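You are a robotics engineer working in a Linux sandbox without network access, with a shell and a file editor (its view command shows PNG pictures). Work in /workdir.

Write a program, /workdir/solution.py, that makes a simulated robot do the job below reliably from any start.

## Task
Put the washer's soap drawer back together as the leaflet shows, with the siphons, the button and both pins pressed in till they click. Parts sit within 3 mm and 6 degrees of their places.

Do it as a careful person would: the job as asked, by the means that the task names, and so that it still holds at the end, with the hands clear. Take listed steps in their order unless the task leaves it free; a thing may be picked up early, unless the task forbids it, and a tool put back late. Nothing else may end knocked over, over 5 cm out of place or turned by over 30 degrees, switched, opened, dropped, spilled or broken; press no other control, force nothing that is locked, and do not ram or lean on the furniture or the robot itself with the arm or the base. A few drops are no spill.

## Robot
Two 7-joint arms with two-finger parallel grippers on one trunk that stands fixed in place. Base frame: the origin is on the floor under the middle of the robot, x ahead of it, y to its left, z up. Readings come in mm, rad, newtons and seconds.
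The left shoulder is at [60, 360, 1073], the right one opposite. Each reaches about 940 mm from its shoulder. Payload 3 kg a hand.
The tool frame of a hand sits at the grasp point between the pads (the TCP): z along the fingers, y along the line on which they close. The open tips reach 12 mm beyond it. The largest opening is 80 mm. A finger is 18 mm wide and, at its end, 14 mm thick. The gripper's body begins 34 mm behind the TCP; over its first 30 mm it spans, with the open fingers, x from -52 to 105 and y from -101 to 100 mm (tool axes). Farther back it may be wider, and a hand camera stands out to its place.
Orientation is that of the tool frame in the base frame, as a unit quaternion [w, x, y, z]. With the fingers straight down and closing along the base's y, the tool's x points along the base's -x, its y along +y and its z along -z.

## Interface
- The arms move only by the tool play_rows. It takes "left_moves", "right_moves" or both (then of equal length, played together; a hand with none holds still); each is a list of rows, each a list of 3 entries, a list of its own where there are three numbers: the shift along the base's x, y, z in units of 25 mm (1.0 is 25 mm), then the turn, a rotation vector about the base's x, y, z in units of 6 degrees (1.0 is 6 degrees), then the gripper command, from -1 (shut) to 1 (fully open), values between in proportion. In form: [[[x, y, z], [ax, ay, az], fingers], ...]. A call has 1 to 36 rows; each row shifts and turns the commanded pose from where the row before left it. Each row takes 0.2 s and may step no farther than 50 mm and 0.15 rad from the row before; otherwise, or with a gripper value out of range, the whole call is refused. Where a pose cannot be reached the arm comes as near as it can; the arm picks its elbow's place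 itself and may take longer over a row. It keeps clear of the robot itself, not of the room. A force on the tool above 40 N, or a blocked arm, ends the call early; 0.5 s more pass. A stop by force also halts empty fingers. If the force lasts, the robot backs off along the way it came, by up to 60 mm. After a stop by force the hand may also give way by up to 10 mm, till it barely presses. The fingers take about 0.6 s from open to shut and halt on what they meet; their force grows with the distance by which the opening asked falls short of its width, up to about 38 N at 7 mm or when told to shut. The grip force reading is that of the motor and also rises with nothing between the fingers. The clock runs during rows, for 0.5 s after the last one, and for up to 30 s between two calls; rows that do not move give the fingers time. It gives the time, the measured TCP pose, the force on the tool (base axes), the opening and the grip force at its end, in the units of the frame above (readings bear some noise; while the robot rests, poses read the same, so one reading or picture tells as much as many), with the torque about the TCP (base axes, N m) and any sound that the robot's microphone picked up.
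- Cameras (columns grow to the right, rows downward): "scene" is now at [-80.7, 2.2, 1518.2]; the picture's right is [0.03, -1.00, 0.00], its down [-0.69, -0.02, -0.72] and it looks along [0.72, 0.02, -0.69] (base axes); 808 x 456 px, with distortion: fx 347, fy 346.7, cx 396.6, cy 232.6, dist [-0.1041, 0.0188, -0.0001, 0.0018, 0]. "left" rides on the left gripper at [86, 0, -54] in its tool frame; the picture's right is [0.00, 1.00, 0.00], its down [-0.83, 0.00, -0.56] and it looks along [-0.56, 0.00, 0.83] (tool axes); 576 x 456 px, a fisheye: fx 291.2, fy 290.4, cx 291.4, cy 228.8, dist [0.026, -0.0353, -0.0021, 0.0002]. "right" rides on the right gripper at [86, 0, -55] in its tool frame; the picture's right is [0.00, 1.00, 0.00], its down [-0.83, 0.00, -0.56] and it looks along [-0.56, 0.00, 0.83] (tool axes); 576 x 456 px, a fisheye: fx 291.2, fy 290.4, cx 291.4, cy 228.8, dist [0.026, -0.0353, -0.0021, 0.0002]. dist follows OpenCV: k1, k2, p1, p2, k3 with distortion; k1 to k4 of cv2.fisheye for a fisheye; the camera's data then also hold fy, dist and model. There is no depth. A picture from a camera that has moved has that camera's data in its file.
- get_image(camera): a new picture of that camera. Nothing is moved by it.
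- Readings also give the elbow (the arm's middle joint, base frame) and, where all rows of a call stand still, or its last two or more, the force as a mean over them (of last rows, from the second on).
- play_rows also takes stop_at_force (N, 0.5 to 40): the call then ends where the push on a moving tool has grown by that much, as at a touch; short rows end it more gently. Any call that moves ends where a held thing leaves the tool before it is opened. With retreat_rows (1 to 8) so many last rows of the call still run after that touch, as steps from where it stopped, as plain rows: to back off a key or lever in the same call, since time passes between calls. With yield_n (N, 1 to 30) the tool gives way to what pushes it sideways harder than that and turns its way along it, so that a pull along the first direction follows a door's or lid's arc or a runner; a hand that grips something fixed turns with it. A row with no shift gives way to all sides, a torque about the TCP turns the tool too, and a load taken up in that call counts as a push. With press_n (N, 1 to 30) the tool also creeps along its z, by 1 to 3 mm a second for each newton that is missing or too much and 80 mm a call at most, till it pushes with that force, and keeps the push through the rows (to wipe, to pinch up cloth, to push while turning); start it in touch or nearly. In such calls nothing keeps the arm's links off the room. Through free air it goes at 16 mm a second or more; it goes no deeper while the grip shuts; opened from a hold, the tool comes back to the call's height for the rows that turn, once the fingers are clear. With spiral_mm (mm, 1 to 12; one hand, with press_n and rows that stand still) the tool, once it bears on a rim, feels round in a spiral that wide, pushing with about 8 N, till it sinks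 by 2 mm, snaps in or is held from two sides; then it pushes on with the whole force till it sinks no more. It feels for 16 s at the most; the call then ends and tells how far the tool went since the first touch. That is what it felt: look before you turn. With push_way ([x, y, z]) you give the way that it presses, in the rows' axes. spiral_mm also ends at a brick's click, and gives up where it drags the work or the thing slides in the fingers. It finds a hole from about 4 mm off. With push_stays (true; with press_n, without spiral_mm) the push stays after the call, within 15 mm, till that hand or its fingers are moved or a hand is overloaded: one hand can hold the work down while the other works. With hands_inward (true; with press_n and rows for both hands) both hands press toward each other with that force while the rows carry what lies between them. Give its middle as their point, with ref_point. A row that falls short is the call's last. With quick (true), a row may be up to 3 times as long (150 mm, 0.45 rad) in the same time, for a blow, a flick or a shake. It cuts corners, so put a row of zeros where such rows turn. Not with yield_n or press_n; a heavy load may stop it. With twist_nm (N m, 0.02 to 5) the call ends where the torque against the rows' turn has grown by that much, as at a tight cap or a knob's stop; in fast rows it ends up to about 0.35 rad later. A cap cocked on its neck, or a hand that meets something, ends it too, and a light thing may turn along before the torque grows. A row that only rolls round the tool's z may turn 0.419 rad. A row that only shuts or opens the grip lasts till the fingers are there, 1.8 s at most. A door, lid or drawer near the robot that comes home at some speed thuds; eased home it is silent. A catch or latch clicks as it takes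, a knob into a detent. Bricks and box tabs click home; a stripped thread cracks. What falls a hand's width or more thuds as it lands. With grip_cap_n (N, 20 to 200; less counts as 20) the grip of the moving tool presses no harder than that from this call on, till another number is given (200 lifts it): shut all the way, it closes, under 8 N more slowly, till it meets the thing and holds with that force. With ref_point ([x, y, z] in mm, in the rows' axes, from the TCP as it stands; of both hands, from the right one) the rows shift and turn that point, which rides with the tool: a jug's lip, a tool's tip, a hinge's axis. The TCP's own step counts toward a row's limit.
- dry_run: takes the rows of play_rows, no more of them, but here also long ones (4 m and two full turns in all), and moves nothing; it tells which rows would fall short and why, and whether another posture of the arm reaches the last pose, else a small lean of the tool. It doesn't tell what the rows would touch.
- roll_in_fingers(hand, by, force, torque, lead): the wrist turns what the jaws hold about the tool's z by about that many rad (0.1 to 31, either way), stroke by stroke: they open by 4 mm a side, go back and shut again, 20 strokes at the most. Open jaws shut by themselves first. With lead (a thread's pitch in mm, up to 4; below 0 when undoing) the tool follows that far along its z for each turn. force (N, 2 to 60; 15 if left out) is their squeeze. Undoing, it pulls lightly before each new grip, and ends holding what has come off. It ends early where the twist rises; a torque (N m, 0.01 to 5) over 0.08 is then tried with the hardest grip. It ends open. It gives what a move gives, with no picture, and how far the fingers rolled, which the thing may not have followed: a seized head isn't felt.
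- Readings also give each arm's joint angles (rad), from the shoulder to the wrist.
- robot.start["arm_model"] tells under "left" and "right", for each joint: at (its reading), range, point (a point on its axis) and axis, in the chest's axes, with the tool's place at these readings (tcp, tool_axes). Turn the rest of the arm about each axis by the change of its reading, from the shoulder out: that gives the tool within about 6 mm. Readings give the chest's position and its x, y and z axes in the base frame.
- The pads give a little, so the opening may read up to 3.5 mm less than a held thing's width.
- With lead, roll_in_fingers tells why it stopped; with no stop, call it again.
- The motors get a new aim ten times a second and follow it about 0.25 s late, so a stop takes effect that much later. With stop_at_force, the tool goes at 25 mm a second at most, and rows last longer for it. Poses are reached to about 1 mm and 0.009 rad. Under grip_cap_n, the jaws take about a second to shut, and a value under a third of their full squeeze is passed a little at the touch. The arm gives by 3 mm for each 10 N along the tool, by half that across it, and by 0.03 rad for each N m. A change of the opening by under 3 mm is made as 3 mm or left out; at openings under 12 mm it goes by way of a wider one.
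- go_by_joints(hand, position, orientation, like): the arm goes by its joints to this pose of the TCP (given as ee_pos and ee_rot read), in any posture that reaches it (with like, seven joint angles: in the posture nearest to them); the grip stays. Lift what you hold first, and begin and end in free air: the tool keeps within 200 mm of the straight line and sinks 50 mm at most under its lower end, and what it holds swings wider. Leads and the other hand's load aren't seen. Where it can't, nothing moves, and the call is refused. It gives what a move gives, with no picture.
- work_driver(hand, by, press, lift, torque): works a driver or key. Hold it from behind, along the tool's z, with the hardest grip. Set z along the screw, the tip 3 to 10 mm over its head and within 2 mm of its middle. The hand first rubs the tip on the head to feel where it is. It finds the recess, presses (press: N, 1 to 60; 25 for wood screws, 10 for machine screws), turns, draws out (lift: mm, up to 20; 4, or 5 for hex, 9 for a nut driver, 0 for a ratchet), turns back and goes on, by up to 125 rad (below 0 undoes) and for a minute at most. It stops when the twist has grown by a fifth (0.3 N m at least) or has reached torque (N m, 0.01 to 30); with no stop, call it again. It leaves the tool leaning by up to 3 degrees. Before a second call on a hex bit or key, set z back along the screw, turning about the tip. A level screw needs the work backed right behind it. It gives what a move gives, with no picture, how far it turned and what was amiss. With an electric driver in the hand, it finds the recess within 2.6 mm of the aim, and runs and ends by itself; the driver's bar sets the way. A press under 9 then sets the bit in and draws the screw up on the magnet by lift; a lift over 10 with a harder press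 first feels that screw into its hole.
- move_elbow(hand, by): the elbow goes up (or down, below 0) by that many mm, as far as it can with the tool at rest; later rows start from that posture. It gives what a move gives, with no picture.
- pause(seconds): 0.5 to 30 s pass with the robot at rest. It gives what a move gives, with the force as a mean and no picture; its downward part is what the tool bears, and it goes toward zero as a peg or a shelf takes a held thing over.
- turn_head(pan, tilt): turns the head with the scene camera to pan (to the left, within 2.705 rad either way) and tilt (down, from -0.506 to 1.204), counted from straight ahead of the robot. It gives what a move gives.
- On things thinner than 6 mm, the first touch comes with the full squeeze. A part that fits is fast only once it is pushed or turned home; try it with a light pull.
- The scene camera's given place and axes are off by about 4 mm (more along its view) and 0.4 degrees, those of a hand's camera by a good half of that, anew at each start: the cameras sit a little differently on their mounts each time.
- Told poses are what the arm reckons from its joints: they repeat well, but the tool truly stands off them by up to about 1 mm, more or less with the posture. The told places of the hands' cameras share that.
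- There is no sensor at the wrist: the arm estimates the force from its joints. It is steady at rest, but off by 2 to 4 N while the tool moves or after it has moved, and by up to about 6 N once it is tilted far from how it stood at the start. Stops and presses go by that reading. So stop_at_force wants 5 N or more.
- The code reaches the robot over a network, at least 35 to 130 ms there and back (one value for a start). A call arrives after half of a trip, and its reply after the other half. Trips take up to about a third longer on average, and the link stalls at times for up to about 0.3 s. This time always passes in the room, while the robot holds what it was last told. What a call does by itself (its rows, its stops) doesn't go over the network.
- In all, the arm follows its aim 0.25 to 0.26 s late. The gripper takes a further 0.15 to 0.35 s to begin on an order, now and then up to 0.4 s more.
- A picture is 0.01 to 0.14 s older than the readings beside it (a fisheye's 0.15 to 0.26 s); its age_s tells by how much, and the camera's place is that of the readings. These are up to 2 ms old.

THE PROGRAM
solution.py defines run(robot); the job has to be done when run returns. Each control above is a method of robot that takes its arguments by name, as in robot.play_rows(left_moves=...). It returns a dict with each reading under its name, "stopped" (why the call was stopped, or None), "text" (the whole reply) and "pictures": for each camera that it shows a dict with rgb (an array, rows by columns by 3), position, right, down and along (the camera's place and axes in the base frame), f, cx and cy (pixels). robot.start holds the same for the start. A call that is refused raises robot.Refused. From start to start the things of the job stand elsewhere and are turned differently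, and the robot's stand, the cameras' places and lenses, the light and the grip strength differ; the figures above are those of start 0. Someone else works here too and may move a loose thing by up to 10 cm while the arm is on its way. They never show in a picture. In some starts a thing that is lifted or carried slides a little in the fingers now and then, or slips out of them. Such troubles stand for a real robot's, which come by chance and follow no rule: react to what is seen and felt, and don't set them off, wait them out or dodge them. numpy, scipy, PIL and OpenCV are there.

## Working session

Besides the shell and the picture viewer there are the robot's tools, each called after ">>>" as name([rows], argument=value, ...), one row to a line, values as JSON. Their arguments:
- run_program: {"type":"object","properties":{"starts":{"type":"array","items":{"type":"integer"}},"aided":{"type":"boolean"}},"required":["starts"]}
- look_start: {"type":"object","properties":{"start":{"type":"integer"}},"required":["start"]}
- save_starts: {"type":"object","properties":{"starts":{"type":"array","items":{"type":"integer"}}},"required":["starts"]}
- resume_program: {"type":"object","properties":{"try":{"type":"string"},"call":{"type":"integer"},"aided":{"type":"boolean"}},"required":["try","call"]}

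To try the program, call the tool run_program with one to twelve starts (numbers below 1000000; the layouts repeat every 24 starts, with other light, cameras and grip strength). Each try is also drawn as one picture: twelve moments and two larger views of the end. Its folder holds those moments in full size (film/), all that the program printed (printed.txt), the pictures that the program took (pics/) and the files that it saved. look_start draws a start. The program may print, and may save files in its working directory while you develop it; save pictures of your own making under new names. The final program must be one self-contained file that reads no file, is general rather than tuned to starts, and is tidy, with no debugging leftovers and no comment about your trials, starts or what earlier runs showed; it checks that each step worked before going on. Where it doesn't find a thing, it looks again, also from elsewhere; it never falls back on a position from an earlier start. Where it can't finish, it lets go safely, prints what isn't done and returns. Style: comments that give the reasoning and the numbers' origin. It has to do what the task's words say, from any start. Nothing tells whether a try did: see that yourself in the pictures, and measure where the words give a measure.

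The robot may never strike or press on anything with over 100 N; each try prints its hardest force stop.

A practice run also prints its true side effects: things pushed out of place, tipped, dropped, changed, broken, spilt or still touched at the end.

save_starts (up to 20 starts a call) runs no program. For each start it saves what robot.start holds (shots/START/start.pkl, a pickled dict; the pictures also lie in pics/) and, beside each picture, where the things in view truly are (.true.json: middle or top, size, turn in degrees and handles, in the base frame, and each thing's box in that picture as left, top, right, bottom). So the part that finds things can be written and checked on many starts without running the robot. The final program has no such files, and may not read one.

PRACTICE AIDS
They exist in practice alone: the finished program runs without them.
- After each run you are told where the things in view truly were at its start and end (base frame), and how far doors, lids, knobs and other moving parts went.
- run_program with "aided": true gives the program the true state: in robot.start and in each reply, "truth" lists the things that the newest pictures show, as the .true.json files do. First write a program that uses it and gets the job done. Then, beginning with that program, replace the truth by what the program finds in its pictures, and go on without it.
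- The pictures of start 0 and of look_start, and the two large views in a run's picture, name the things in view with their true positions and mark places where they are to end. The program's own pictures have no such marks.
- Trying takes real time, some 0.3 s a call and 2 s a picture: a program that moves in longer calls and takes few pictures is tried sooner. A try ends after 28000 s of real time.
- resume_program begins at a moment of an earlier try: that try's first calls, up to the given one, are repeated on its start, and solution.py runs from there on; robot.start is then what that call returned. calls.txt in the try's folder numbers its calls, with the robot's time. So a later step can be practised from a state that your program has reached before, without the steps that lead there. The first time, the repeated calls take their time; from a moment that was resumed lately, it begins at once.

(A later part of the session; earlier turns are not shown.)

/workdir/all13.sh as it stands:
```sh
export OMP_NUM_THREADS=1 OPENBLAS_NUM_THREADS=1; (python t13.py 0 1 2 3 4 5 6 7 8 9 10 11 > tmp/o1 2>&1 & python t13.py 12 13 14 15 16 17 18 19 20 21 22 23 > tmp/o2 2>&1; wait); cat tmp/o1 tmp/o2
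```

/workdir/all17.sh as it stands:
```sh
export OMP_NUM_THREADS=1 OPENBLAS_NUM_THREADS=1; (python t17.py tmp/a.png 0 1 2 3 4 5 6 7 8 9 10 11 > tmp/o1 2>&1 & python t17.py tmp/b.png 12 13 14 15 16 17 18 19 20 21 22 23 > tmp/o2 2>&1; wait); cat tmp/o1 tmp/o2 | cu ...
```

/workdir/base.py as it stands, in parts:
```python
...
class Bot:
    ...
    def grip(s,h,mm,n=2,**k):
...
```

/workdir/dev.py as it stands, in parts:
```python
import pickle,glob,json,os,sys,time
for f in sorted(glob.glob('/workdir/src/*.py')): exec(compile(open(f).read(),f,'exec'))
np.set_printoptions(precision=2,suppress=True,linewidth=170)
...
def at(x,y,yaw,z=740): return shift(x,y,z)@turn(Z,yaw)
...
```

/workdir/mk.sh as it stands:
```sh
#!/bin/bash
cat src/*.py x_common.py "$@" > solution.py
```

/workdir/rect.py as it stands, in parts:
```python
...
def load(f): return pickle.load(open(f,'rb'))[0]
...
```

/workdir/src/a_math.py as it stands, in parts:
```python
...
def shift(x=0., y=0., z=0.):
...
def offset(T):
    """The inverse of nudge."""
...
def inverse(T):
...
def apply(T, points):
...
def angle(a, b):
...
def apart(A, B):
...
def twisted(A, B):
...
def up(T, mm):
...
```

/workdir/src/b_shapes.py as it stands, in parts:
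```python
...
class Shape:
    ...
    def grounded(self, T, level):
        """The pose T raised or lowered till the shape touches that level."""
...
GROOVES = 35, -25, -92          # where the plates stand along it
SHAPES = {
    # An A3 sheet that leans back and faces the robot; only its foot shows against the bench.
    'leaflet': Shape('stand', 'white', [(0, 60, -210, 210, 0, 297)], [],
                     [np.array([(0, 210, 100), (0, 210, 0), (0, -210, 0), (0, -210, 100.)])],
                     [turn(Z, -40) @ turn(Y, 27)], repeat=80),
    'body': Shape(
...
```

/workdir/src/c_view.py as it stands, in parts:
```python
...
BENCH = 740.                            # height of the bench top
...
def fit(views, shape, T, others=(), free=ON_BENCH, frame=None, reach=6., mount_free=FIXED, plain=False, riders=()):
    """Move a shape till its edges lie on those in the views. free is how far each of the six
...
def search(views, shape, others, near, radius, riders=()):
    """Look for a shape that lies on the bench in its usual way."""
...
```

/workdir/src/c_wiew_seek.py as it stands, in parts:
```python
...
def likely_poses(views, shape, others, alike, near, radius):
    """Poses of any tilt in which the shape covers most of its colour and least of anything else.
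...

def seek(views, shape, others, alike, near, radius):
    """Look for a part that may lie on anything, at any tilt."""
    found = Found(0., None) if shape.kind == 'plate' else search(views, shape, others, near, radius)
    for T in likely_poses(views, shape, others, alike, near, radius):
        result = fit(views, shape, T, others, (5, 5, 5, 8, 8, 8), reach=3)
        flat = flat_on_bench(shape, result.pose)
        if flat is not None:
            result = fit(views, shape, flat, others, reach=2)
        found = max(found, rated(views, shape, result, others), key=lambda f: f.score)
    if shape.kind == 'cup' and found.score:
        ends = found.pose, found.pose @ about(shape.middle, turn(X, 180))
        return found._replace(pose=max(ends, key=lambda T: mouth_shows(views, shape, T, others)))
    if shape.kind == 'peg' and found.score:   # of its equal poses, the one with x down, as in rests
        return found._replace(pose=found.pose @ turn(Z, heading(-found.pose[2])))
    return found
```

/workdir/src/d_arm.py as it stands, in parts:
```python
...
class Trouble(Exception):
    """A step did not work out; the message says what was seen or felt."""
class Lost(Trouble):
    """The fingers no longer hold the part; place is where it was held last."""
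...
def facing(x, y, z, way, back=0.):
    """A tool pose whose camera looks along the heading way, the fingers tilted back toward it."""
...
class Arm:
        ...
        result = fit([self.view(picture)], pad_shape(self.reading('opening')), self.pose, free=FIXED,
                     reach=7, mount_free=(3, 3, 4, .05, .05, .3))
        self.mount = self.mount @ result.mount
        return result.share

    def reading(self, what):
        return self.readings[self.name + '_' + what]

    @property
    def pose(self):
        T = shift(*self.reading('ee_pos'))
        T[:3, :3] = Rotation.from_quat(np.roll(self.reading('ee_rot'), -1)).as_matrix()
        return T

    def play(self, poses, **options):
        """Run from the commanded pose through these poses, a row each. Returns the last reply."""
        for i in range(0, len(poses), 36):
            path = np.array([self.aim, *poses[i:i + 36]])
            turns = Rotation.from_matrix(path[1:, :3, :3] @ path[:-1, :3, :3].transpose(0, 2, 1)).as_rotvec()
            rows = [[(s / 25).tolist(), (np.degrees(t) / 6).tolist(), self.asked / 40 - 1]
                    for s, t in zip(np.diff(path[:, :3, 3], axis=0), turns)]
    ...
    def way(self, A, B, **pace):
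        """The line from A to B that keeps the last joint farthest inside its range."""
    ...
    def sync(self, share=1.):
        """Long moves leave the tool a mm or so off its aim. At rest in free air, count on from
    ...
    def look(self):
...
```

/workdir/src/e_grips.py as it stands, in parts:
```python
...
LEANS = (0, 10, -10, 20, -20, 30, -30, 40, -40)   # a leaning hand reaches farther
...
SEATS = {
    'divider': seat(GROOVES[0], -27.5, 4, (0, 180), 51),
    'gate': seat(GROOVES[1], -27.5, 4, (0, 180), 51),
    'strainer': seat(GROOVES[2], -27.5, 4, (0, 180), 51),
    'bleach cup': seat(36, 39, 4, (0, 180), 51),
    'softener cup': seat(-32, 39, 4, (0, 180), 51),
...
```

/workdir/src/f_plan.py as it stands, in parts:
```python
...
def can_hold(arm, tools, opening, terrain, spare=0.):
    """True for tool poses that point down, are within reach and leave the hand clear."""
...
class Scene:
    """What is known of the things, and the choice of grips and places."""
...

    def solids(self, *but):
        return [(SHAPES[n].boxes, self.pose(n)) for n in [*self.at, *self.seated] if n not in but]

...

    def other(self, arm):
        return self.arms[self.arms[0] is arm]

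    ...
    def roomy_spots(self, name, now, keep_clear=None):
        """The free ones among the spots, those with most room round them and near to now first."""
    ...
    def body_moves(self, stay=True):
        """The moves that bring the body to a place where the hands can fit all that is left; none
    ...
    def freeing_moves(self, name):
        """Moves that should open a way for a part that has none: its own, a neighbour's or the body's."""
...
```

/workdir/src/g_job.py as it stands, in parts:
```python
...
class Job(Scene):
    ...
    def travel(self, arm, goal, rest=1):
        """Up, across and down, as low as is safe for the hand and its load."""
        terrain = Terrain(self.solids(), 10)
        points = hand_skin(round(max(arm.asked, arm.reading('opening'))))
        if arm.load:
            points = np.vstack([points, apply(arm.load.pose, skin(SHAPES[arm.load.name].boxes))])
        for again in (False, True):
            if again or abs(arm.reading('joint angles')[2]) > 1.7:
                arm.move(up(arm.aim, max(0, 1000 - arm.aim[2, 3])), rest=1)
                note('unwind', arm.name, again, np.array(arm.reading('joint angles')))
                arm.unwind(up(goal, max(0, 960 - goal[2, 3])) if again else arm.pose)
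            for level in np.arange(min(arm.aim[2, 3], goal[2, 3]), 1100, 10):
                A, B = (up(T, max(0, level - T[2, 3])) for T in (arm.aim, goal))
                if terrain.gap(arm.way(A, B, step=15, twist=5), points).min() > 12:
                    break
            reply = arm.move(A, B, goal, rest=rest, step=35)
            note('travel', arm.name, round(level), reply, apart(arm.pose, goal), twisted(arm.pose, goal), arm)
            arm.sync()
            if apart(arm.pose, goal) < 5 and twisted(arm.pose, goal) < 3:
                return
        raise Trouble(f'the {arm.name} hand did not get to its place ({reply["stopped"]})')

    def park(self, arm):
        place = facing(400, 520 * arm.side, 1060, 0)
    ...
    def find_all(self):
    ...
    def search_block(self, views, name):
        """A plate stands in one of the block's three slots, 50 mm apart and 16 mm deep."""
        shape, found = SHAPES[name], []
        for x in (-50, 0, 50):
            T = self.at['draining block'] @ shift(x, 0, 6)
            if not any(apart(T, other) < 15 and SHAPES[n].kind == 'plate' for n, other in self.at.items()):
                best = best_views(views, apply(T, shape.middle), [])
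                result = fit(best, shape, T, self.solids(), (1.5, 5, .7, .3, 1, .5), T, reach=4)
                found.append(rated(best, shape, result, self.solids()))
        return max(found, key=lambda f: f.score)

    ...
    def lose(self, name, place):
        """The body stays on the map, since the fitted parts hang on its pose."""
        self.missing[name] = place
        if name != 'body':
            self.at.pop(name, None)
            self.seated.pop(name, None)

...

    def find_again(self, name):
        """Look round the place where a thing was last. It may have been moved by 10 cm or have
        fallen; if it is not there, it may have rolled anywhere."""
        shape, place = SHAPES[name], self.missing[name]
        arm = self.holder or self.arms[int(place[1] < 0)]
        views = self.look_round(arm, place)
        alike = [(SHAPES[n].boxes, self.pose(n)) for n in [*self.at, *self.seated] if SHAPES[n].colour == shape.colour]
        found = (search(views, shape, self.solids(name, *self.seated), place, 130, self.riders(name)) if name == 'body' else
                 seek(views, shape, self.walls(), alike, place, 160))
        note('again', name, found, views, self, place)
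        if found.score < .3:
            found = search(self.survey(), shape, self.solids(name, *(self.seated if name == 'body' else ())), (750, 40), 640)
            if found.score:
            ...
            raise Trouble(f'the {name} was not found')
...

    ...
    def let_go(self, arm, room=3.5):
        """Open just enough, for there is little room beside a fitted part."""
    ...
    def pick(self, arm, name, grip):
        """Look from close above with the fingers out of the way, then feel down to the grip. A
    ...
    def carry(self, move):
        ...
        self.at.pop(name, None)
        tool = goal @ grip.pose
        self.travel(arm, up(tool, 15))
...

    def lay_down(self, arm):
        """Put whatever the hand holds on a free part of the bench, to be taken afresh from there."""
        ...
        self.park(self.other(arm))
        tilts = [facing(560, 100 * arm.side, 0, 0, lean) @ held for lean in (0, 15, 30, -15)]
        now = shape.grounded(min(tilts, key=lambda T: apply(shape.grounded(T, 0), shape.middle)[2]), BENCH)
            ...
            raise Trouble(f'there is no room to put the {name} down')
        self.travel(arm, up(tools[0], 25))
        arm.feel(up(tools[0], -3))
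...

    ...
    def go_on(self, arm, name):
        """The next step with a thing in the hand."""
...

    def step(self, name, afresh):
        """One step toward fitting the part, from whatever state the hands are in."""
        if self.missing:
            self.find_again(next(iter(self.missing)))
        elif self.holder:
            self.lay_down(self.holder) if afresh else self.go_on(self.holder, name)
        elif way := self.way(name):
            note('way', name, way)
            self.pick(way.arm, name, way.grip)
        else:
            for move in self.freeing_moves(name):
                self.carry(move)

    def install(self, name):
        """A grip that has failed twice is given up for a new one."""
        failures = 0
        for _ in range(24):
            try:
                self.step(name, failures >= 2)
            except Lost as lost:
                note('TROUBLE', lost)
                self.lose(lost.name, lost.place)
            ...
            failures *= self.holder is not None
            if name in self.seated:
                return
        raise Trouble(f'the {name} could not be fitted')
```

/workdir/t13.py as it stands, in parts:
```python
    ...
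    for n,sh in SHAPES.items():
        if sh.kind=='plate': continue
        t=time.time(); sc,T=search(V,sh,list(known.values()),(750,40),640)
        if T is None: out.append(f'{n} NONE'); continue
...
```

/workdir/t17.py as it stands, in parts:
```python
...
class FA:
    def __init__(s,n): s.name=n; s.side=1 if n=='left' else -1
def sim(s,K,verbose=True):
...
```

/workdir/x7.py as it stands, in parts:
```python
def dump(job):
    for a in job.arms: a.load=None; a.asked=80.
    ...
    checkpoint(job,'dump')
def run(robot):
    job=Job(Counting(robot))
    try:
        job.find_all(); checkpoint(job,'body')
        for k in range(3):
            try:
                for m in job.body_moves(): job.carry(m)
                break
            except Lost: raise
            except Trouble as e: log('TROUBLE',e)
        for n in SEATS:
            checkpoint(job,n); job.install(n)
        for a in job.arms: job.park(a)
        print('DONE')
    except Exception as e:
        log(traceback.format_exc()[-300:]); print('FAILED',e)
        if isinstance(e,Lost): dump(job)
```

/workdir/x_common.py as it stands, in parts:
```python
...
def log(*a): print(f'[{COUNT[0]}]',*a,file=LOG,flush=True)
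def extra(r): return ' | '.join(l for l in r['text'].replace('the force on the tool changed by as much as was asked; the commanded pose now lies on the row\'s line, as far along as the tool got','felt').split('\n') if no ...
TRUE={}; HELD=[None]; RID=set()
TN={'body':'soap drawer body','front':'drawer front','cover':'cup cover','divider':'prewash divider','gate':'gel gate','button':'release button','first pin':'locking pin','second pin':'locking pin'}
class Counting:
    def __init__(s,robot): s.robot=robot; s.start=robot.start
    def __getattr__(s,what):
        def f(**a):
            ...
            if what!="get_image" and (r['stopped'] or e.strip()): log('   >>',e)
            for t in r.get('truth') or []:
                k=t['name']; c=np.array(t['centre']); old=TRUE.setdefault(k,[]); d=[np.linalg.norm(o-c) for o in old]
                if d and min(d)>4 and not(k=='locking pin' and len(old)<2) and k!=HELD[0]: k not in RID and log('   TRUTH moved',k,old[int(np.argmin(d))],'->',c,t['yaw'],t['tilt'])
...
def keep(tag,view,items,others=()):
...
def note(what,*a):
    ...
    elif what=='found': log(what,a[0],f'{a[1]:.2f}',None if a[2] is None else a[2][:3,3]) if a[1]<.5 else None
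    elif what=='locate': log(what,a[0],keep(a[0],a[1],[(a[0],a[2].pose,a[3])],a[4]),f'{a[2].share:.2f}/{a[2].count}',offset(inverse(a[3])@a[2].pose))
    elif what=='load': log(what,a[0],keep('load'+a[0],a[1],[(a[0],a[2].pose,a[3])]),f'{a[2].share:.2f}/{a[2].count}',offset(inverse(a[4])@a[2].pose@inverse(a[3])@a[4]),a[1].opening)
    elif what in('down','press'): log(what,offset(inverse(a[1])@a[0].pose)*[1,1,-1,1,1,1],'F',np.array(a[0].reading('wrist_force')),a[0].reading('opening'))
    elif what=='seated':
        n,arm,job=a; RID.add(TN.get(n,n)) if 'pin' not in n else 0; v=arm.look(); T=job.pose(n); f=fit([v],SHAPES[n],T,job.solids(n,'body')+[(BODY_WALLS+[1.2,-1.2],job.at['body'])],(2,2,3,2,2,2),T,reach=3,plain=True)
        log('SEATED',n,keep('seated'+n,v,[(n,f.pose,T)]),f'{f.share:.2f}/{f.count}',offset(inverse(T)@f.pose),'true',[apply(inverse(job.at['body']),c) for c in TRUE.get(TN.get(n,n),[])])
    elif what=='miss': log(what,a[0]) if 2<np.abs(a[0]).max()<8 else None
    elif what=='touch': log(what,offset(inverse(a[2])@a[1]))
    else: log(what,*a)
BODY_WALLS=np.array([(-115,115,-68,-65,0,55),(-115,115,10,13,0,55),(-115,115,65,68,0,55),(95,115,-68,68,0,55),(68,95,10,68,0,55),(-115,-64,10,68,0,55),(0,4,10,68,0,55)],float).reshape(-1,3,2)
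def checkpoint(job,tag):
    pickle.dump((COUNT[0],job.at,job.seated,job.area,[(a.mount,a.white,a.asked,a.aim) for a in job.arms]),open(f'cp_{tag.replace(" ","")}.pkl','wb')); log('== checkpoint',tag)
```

```bash
cd /workdir; cat > ed.py <<'EOF'
A,B,C,S,D,E,F,G=['/workdir/src/'+x for x in 'a_math.py b_shapes.py c_view.py c_wiew_seek.py d_arm.py e_grips.py f_plan.py g_job.py'.split()]
def sub(f,a,b,n=1):
    s=open(f).read(); assert s.count(a)>=1,(f,a); assert n==0 or s.count(a)==n,(f,a,s.count(a)); open(f,'w').write(s.replace(a,b))
def span(f,a,b,new):
    "replace from a up to (not including) b"
    s=open(f).read(); i=s.index(a); j=s.index(b,i) if b else len(s); open(f,'w').write(s[:i]+new+s[j:])
EOF
python - <<'EOF'
from ed import *
span(F,"    def solids(","    def other(",'''    def standing(self, *but):
        """The names of the things that are not in a hand."""
        carried = self.holder and self.holder.load.name == 'body'
        return [n for n in [*self.at, *self.seated] if n not in but and not (carried and (n == 'body' or n in self.seated))]

    def solids(self, *but):
        return [(SHAPES[n].boxes, self.pose(n)) for n in self.standing(*but)]

    def walls(self, *but):
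        return [(SHAPES[n].walls, self.pose(n)) for n in self.standing(*but)]

    @property
    def holder(self):
        return next((arm for arm in self.arms if arm.load), None)

''')
sub(G,'''    @property
    def holder(self):
        return next((arm for arm in self.arms if arm.load), None)

''','')
sub(G,"        self.at.pop(name, None)\n        tool = goal","        tool = goal")
sub(G,'''            arm.sync()
            if apart(arm.pose, goal) < 5 and twisted(arm.pose, goal) < 3:
                return
        raise''','''            arm.sync()
            if apart(arm.pose, goal) < 5 and twisted(arm.pose, goal) < 3:
                return
            if reply['stopped']:
                break
        raise''')
span(G,"        tilts = [facing(560","        self.travel(arm, up(tools[0], 25))",'''        tilts = [shape.grounded(facing(560, 100 * arm.side, 0, 0, lean) @ held, BENCH) for lean in LEANS]
        for now in sorted(tilts, key=lambda T: round(apply(T, shape.middle)[2])):   # as flat as it can be brought
            tools = self.roomy_spots(name, now)[:2000] @ inverse(held)
            tools = tools[can_hold(arm, up(tools, 6), min(80, grip.width + 20), terrain, 60)]
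            if len(tools):
                break
        else:
            raise Trouble(f'there is no room to put the {name} down')
''')
span(G,"    def step(self","    def install(",'''    def step(self, name, afresh):
        """One step toward fitting the part, from whatever state the hands are in; True once it is
        fitted. All that the body needs is a good place."""
        if self.missing:
            self.find_again(next(iter(self.missing)))
        elif self.holder and afresh:
            self.lay_down(self.holder)
        elif self.holder:
            self.go_on(self.holder, name)
        elif name in self.seated:
            return True
        elif name != 'body' and (way := self.way(name)):
            note('way', name, way)
            self.pick(way.arm, name, way.grip)
        else:
            moves = self.body_moves() if name == 'body' else self.freeing_moves(name)
            for move in moves:
                self.carry(move)
            return not moves

''')
sub(G,"                self.step(name, failures >= 2)\n","                if self.step(name, failures >= 2):\n                    return\n")
sub(G,"            if name in self.seated:\n                return\n        raise Trouble(f'the {name} could","        raise Trouble(f'the {name} could")
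sub(G,"seek(views, shape, self.walls(), alike, place, 160))","seek(views, shape, self.walls(), alike, place, 160, self.hints(name)))")
sub(G,'''    def find_again(self''','''    def hints(self, name):
        """Poses in which a part is half sunk in something: in its seat, on top of it, in the block's slots."""
        seat = SEATS[name]
        slots = [self.at['draining block'] @ shift(x, 0, 6) for x in SLOTS if SHAPES[name].kind == 'plate']
        return slots + [up(self.at['body'] @ seat.poses[0], mm) for mm in (0, 6, 12)[:3 if seat.clicks else 1]]

    def find_again(self''')
sub(G,"for x in (-50, 0, 50):","for x in SLOTS:")
sub(G,"three slots, 50 mm apart and 16 mm deep.","slots, 6 mm over the bench.")
sub(B,"SHAPES = {","SLOTS = -50, 0, 50              # where they stand along the draining block\nSHAPES = {")
sub(S,"def seek(views, shape, others, alike, near, radius):","def seek(views, shape, others, alike, near, radius, hints):")
sub(S,"    for T in likely_poses(views, shape, others, alike, near, radius):","    for T in likely_poses(views, shape, others, alike, near, radius) + [T for T in hints if apart(T, shift(*near)) < radius]:")
X='x_common.py'
span(X,"    elif what=='seated':","    elif what=='miss'",'''    elif what=='tilt': log(what,a[0],keep('tilt'+a[0],a[1],[(a[0],a[2].pose,a[3])]),f'{a[2].share:.2f}/{a[2].count}',offset(inverse(a[4])@a[2].pose@inverse(a[3])@a[4]))
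    elif what=='way': g=a[1].grip; log(what,a[0],a[1].arm.name,g.use,f'w{g.width:.0f} o{g.opening:.0f} lean{g.lean}',g.pose[:3,3],g.pose[:3,2]) if g.use=='pinch' or g.lean else 0
    elif what=='again':
        n,f,views,job,place=a; ks=[keep('again'+n,v,[(n,f.pose,None)] if f.score else [],job.walls(n)) for v in views]; tr=LAST.get(TN.get(n,n))
        pickle.dump((n,f.score,f.pose,dict(job.at),dict(job.seated),job.area,place,tr,ks),open(f'again_{ks[0]}.pkl','wb'))
        log('AGAIN',n,ks[0],f'{f.score:.2f}',*((apply(f.pose,SHAPES[n].middle),'tilt',round(angle(f.pose[:3,2],Z)),'in body',apply(inverse(job.at['body'])@f.pose,SHAPES[n].middle)) if f.score else ()),'true',[(np.array(t['centre']),t['tilt']) for t in tr or []])
    elif what=='seated':
        n,arm,job=a; RID.add(TN.get(n,n)) if 'pin' not in n else 0; v=arm.look(); T=job.pose(n); f=fit([v],SHAPES[n],T,job.walls(n),(2,2,.1,.1,.1,2),T,reach=3,plain=True)
        log('SEATED',n,keep('seated'+n,v,[(n,f.pose,T)],job.walls(n)),f'{f.share:.2f} {f.rough:.2f}/{f.count}',offset(inverse(T)@f.pose)[[0,1,5]],'true',[(apply(inverse(job.at['body']),t['centre']),t['tilt']) for t in LAST.get(TN.get(n,n),[])])
''')
sub(X,"TRUE={};","LAST={}; TRUE={};")
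sub(X,"            for t in r.get('truth') or []:\n","            for k in {t['name'] for t in r.get('truth') or []}: LAST[k]=[t for t in r['truth'] if t['name']==k]\n            for t in r.get('truth') or []:\n")
sub(X,"s.start=robot.start\n","s.start=robot.start; s.Refused=robot.Refused\n")
sub(X,"f'{a[2].share:.2f}/{a[2].count}',offset(inverse(a[3])@a[2].pose))","f'{a[2].share:.2f} {a[2].rough:.2f}/{a[2].count}',offset(inverse(a[3])@a[2].pose))")
span(X,"BODY_WALLS=np","def checkpoint","")
span(X,"def dump(job)",None,'''def inject(names,seed,rate=1/40):
    "dev only: open the fingers once per named part at a random moment of its carry"
    rng=np.random.default_rng(seed); todo=set(names); play=Arm.play
    def dropping(arm,poses,**o):
        if arm.load and arm.load.name in todo and not arm.busy() and len(poses) and apart(poses[-1],arm.aim)>3:
            k=rng.geometric(rate)
            if k<=len(poses):
                todo.discard(arm.load.name); (name,g,pose)=arm.load
                if k>1: play(arm,poses[:k-1],**o)
                arm.load=None; arm.asked=min(80,g.width+12); play(arm,(list(poses[k-1:])+[poses[-1]]*3)[:3],**o)
                log('INJECT drop',name,apply(arm.pose@pose,SHAPES[name].middle)); raise Lost(name,apply(arm.pose@pose,SHAPES[name].middle))
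        return play(arm,poses,**o)
    Arm.play=dropping
''')
open('x7.py','w').write('''def run(robot):
    job=Job(Counting(robot))
    Arm.busy=lambda a: job.other(a).load is not None
    if DROPS: inject(DROPS,int(sum(robot.start['left_ee_pos'])*10)+SEED)
    job.find_all(); bad=[]
    for n in ['body',*SEATS]:
        checkpoint(job,n)
        try: job.install(n)
        except Exception as e:
            log('FAILED',traceback.format_exc()[-400:]); bad.append((n,str(e)))
            if not DROPS: break
            job.missing.clear(); job.at.pop(n,None)
            if job.holder: job.let_go(job.holder,10)
    for a in job.arms: job.park(a)
    print('DONE' if not bad else bad)
''')
open('xa.py','w').write("DROPS=[]; SEED=0\n")
sub('t17.py',"s.side=1 if","s.load=None; s.side=1 if")
EOF
./all13.sh; ./all17.sh
```

```text
Traceback (most recent call last):
  File "<stdin>", line 94, in <module>
  File "/workdir/ed.py", line 6, in span
    s=open(f).read(); i=s.index(a); j=s.index(b,i) if b else len(s); open(f,'w').write(s[:i]+new+s[j:])
                        ~~~~~~~^^^
ValueError: substring not found
bash: ./all13.sh: Permission denied
bash: ./all17.sh: Permission denied
```

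```bash
cd /workdir; tail -22 x_common.py | cut -c1-150; cat x7.py | head -8
```

```text
def note(what,*a):
    if what=='grasp': HELD[0]=TN.get(a[0],a[0])
    if what=='travel':
        if a[3]>2 or a[4]>.8 or abs(a[5].reading('joint angles')[2])>.7: log(what,a[0],a[1],f'{a[3]:.1f} {a[4]:.1f}',np.array(a[5].reading('joint angl
    elif what=='found': log(what,a[0],f'{a[1]:.2f}',None if a[2] is None else a[2][:3,3]) if a[1]<.5 else None
    elif what=='locate': log(what,a[0],keep(a[0],a[1],[(a[0],a[2].pose,a[3])],a[4]),f'{a[2].share:.2f} {a[2].rough:.2f}/{a[2].count}',offset(inverse(a
    elif what=='load': log(what,a[0],keep('load'+a[0],a[1],[(a[0],a[2].pose,a[3])]),f'{a[2].share:.2f}/{a[2].count}',offset(inverse(a[4])@a[2].pose@in
    elif what in('down','press'): log(what,offset(inverse(a[1])@a[0].pose)*[1,1,-1,1,1,1],'F',np.array(a[0].reading('wrist_force')),a[0].reading('open
    elif what=='tilt': log(what,a[0],keep('tilt'+a[0],a[1],[(a[0],a[2].pose,a[3])]),f'{a[2].share:.2f}/{a[2].count}',offset(inverse(a[4])@a[2].pose@in
    elif what=='way': g=a[1].grip; log(what,a[0],a[1].arm.name,g.use,f'w{g.width:.0f} o{g.opening:.0f} lean{g.lean}',g.pose[:3,3],g.pose[:3,2]) if g.u
    elif what=='again':
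        n,f,views,job,place=a; ks=[keep('again'+n,v,[(n,f.pose,None)] if f.score else [],job.walls(n)) for v in views]; tr=LAST.get(TN.get(n,n))
        pickle.dump((n,f.score,f.pose,dict(job.at),dict(job.seated),job.area,place,tr,ks),open(f'again_{ks[0]}.pkl','wb'))
        log('AGAIN',n,ks[0],f'{f.score:.2f}',*((apply(f.pose,SHAPES[n].middle),'tilt',round(angle(f.pose[:3,2],Z)),'in body',apply(inverse(job.at['bod
    elif what=='seated':
        n,arm,job=a; RID.add(TN.get(n,n)) if 'pin' not in n else 0; v=arm.look(); T=job.pose(n); f=fit([v],SHAPES[n],T,job.walls(n),(2,2,.1,.1,.1,2),T
        log('SEATED',n,keep('seated'+n,v,[(n,f.pose,T)],job.walls(n)),f'{f.share:.2f} {f.rough:.2f}/{f.count}',offset(inverse(T)@f.pose)[[0,1,5]],'tru
    elif what=='miss': log(what,a[0]) if 2<np.abs(a[0]).max()<8 else None
    elif what=='touch': log(what,offset(inverse(a[2])@a[1]))
    else: log(what,*a)
def checkpoint(job,tag):
    pickle.dump((COUNT[0],job.at,job.seated,job.area,[(a.mount,a.white,a.asked,a.aim) for a in job.arms]),open(f'cp_{tag.replace(" ","")}.pkl','wb'));
def dump(job):
    for a in job.arms: a.load=None; a.asked=80.
    HELD[0]=None
    for a in job.arms: a.sync(); a.move(up(a.aim,max(0,1000-a.aim[2,3])))
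    for v in job.survey(): keep('survey',v,[])
    checkpoint(job,'dump')
def run(robot):
    job=Job(Counting(robot))
```

```bash
cd /workdir; grep -c BODY_WALLS x_common.py x7.py; grep -n "def dump\|def checkpoint" x_common.py x7.py; python - <<'EOF'
from ed import *
open('x_common.py','a').write('''def inject(names,seed,rate=1/40):
    "dev only: open the fingers once per named part at a random moment of its carry"
    rng=np.random.default_rng(seed); todo=set(names); play=Arm.play
    def dropping(arm,poses,**o):
        if arm.load and arm.load.name in todo and not arm.busy() and len(poses) and apart(poses[-1],arm.aim)>3:
            k=rng.geometric(rate)
            if k<=len(poses):
                todo.discard(arm.load.name); (name,g,pose)=arm.load
                if k>1: play(arm,poses[:k-1],**o)
                arm.load=None; arm.asked=min(80,g.width+12); play(arm,(list(poses[k-1:])+[poses[-1]]*3)[:3],**o)
                log('INJECT drop',name,apply(arm.pose@pose,SHAPES[name].middle)); raise Lost(name,apply(arm.pose@pose,SHAPES[name].middle))
        return play(arm,poses,**o)
    Arm.play=dropping
''')
open('x7.py','w').write('''def run(robot):
    job=Job(Counting(robot))
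    Arm.busy=lambda a: job.other(a).load is not None
    if DROPS: inject(DROPS,int(sum(robot.start['left_ee_pos'])*10)+SEED)
    job.find_all(); bad=[]
    for n in ['body',*SEATS]:
        checkpoint(job,n)
        try: job.install(n)
        except Exception as e:
            log('FAILED',traceback.format_exc()[-400:]); bad.append((n,str(e)))
            if not DROPS: break
            job.missing.clear(); job.at.pop(n,None)
            if job.holder: job.let_go(job.holder,10)
    for a in job.arms: job.park(a)
    print('DONE' if not bad else bad)
''')
open('xa.py','w').write("DROPS=[]; SEED=0\n")
sub('t17.py',"s.side=1 if","s.load=None; s.side=1 if")
EOF
bash all13.sh; bash all17.sh
```

```text
x_common.py:0
x7.py:0
x_common.py:47:def checkpoint(job,tag):
x7.py:1:def dump(job):
Traceback (most recent call last):
  File "/workdir/t13.py", line 3, in <module>
    t0=time.time(); A=arms_of(s); V=A['left'].survey+A['right'].survey; TT=true_things(s); known={}; out=[]
                      ~~~~~~~^^^
  File "/workdir/dev.py", line 10, in arms_of
    A[h]=Arm(r,dict(st),h); A[h].share=A[h].calibrate(st['pictures'][h])
                                       ~~~~~~~~~~~~~~^^^^^^^^^^^^^^^^^^^
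  File "/workdir/src/d_arm.py", line 84, in calibrate
    result = fit([self.view(picture)], pad_shape(self.reading('opening')), self.pose, free=FIXED,
  File "/workdir/src/c_view.py", line 229, in fit
    points, pixels, normals, scale = visible_edges(view, member, here @ on, hiders)
                                     ~~~~~~~~~~~~~^^^^^^^^^^^^^^^^^^^^^^^^^^^^^^^^^
  File "/workdir/src/c_view.py", line 163, in visible_edges
    edges = [rim_points(shape, rim, eye, step) for rim in shape.rims]
             ~~~~~~~~~~^^^^^^^^^^^^^^^^^^^^^^^
  File "/workdir/src/c_view.py", line 154, in rim_points
    free = ~hidden(eye, p + .3 * unit(eye - p) + .1 * Z, np.eye(4), shape.boxes, -.2)
            ~~~~~~^^^^^^^^^^^^^^^^^^^^^^^^^^^^^^^^^^^^^^^^^^^^^^^^^^^^^^^^^^^^^^^^^^^
  File "/workdir/src/c_view.py", line 106, in hidden
    return first_hit(eye, points - eye, T, boxes, grow) < 1
           ~~~~~~~~~^^^^^^^^^^^^^^^^^^^^^^^^^^^^^^^^^^^
  File "/workdir/src/c_view.py", line 102, in first_hit
    return np.where((near < far) & (far > 0), near, np.inf).min(1)
           ~~~~~~~~~~~~~~~~~~~~~~~~~~~~~~~~~~~~~~~~~~~~~~~~~~~~^^^
ValueError: zero-size array to reduction operation minimum which has no identity
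Traceback (most recent call last):
  File "/workdir/t13.py", line 3, in <module>
    t0=time.time(); A=arms_of(s); V=A['left'].survey+A['right'].survey; TT=true_things(s); known={}; out=[]
                      ~~~~~~~^^^
  File "/workdir/dev.py", line 10, in arms_of
    A[h]=Arm(r,dict(st),h); A[h].share=A[h].calibrate(st['pictures'][h])
                                       ~~~~~~~~~~~~~~^^^^^^^^^^^^^^^^^^^
  File "/workdir/src/d_arm.py", line 84, in calibrate
    result = fit([self.view(picture)], pad_shape(self.reading('opening')), self.pose, free=FIXED,
  File "/workdir/src/c_view.py", line 229, in fit
    points, pixels, normals, scale = visible_edges(view, member, here @ on, hiders)
                                     ~~~~~~~~~~~~~^^^^^^^^^^^^^^^^^^^^^^^^^^^^^^^^^
  File "/workdir/src/c_view.py", line 163, in visible_edges
    edges = [rim_points(shape, rim, eye, step) for rim in shape.rims]
             ~~~~~~~~~~^^^^^^^^^^^^^^^^^^^^^^^
  File "/workdir/src/c_view.py", line 154, in rim_points
    free = ~hidden(eye, p + .3 * unit(eye - p) + .1 * Z, np.eye(4), shape.boxes, -.2)
            ~~~~~~^^^^^^^^^^^^^^^^^^^^^^^^^^^^^^^^^^^^^^^^^^^^^^^^^^^^^^^^^^^^^^^^^^^
  File "/workdir/src/c_view.py", line 106, in hidden
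    return first_hit(eye, points - eye, T, boxes, grow) < 1
           ~~~~~~~~~^^^^^^^^^^^^^^^^^^^^^^^^^^^^^^^^^^^
  File "/workdir/src/c_view.py", line 102, in first_hit
    return np.where((near < far) & (far > 0), near, np.inf).min(1)
           ~~~~~~~~~~~~~~~~~~~~~~~~~~~~~~~~~~~~~~~~~~~~~~~~~~~~^^^
ValueError: zero-size array to reduction operation minimum which has no identity
0 3s [cov lw12] [bod rw58/20 687,36,-89] fro/20
Traceback (most recent call last):
  File "/workdir/t17.py", line 24, in <module>
    ims=[sim(s,pickle.load(open(f'tmp/known{s}.pkl','rb')))[0] for s in map(int,sys.argv[2:])]
         ~~~^^^^^^^^^^^^^^^^^^^^^^^^^^^^^^^^^^^^^^^^^^^^^^^
  File "/workdir/t17.py", line 13, in sim
    w=S.way(n)
  File "/workdir/src/f_plan.py", line 132, in way
    if self.astray(name):
       ~~~~~~~~~~~^^^^^^
  File "/workdir/src/f_plan.py", line 75, in astray
    T = self.at[name]
        ~~~~~~~^^^^^^
KeyError: 'divider'
Traceback (most recent call last):
  File "/workdir/t17.py", line 24, in <module>
    ims=[sim(s,pickle.load(open(f'tmp/known{s}.pkl','rb')))[0] for s in map(int,sys.argv[2:])]
         ~~~^^^^^^^^^^^^^^^^^^^^^^^^^^^^^^^^^^^^^^^^^^^^^^^
  File "/workdir/t17.py", line 13, in sim
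    w=S.way(n)
  File "/workdir/src/f_plan.py", line 132, in way
    if self.astray(name):
       ~~~~~~~~~~~^^^^^^
  File "/workdir/src/f_plan.py", line 75, in astray
    T = self.at[name]
        ~~~~~~~^^^^^^
KeyError: 'divider'
```

```bash
cd /workdir; python - <<'EOF'
from ed import *
sub(C,"near, np.inf).min(1)","near, np.inf).min(1, initial=np.inf)")
sub('t13.py',"        if sh.kind=='plate': continue\n        t=time.time(); sc,T=search(V,sh,list(known.values()),(750,40),640)",
"        J=Scene(list(A.values())); J.at={k:v[1] for k,v in known.items()}\n        t=time.time(); sc,T=Job.search_block(J,V,n) if sh.kind=='plate' else search(V,sh,list(known.values()),(750,40),640)")
EOF
bash all13.sh; bash all17.sh
```

```text
0 8s fro64 E8/-1 div83 E1/-179 gat82 E2/-179 str62 E1/-179
1 8s fro62 E10/-0 div57 E2/-180 gat61 E1/-180 str48 E2/-180
2 7s fro85 E8/-0 div77 E1/180 gat85 E1/180 str58 E1/180
3 8s fro79 E7/-1 draock54 div78 E1/-180 gat67 E1/-180 str64 E1/180
4 8s fro78 E9/0 div80 E1/-180 gat50 E2/-180 str53 E2/-180
5 7s fro73 E8/0 div63 E1/180 gat66 E1/180 str40 E1/179
6 7s fro59 E7/-0 div56 E1/179 gat56 E0/179 str39 E1/179 secpin53
7 7s fro83 E9/-0 div79 E2/180 gat76 E2/-180 str63 E1/-180
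8 8s fro78 E7/-0 div76 E1/179 gat64 E1/179 str64 E1/180
9 8s fro51 E10/-0 div73 E2/-180 gat53 E1/-180 str45 E2/-180 secpin46
10 7s fro74 E6/0 div82 E1/-180 gat79 E0/-180 str57 E0/-180
11 8s fro73 E8/-0 div85 E1/-180 gat72 E0/180 str68 E1/180
12 8s fro61 E10/-0 div72 E1/180 gat54 E2/-180 str38 E0/180 secpin53
13 8s fro62 E9/0 div83 E0/-180 gat80 E1/-179 str71 E1/-180
14 7s fro66 E8/0 div68 E1/180 gat57 E1/180 str44 E1/180
15 8s fro85 E8/-0 div80 E1/180 gat76 E1/180 str60 E1/180
16 8s fro65 E7/-1 div87 E1/180 gat71 E0/179 str71 E0/179
17 7s fro68 E7/-1 div69 E2/180 gat51 E2/180 str33 E2/180 but54 secpin54
18 7s fro86 E8/-0 div79 E1/180 gat79 E1/179 str60 E1/180
19 7s fro80 E7/-0 div56 E2/-180 gat51 E2/-180 str49 E1/180
20 8s fro63 E7/-0 draock51 div40 E3/180 gat39 E4/180 str16 E3/180 secpin54
21 7s fro72 E8/-1 div88 E1/-180 gat78 E1/-180 str65 E0/-180
22 7s fro72 E7/0 div81 E1/-179 gat79 E0/-180 str60 E0/-180
23 8s fro90 E8/-0 div73 E1/179 gat71 E0/180 str50 E2/180
0 3s [cov lw12] [bod rw58/20 687,36,-89] fro/20
1 5s [cov lw12] [bod lw58 687,71,-143] gat/3s str/3s [fro lw8] [fro lw8] [fro lw8] [fro lw8] [fro lw8] [fro lw8] [fro lw8] FAIL loop button
2 5s [bod rw58 651,51,158] [fro rw8] [fro rw8] [fro rw8] [fro rw8] [fro rw8] [fro rw8] FAIL loop bleach siphon
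3 6s [bod lw58 695,231,-173] [sofhon lw18] [fro rw8] [firpin rw6] [firpin rw6] [firpin rw6] [firpin rw6] [firpin rw6] FAIL loop button
4 1s [bod lw58 704,179,-177] sofhons fro/4s [firpin rw33/30]
5 6s [cov lw12] [bod lw58 644,46,169] blehons [sofhon rw54] [firpin lw6] [firpin lw6] [firpin lw6] [firpin lw6] [firpin lw6] [firpin lw6] FAIL loop button
6 5s [bod lw58 582,54,-172] [fro rw8] [fro rw8] [fro rw8] [fro rw8] [fro rw8] [fro rw8] FAIL loop button
7 5s [sofcup rw10] [bod rw58/20 659,-35,-98] [secpin rw6] [secpin rw6] [secpin rw6] [secpin rw6] [secpin rw6] [secpin rw6] FAIL loop button
8 1s cov/10 [secpin rw33]
9 1s [bod lw58 633,-14,-154] [firpin rw33/10] secpins
10 2s [bod lw4/20 680,141,-84] [fro rw8]
11 1s [bod lw58 598,117,-116]
12 8s [blecup lw10] [bod rw58 689,129,153] [fro rw8] sofhons [but rw22/10] firpins
13 3s [bod lw58 743,130,-106] [sofcup lw62/20] [blehon rw54] [sofhon lw54/10] [fro rw8] [but rw29/40] [secpin lw33/10]
14 2s [but rw29/20] [firpin lw33]
15 4s [bod lw58/20 665,180,-74] [fro rw8] [fro rw8] [fro rw8] [fro rw8] [fro rw8] [fro rw8] FAIL loop button
16 2s [bod lw58/10 749,155,84] [blehon rw54/10] [sofhon rw54/10] [firpin rw33] secpins
17 2s [bod lw58 675,133,-71] [sofhon rw54] [but lw29] fro/4s
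18 2s [bod rw58 699,25,-120] [blehon rw54] [secpin rw33]
19 2s [cov lw12] [bod lw58 692,105,-149] [sofcup lw50/10] [blehon rw54] sofhons buts
20 2s [sofcup lw50/20] [blehon lw54] [sofhon rw54] buts
21 2s [bod lw58 617,-35,-100] [sofhon rw54] [secpin rw16]
22 3s [sofhon rw54] [fro lw8] [bod lw58 553,138,19] secpins
23 6s [bod lw58 680,46,-98] [sofcup lw50/10] [fro rw8] [bod lw58 642,41,142] [cov lw12] [cov lw12] [cov lw12] [cov lw12] FAIL loop softener siphon
```

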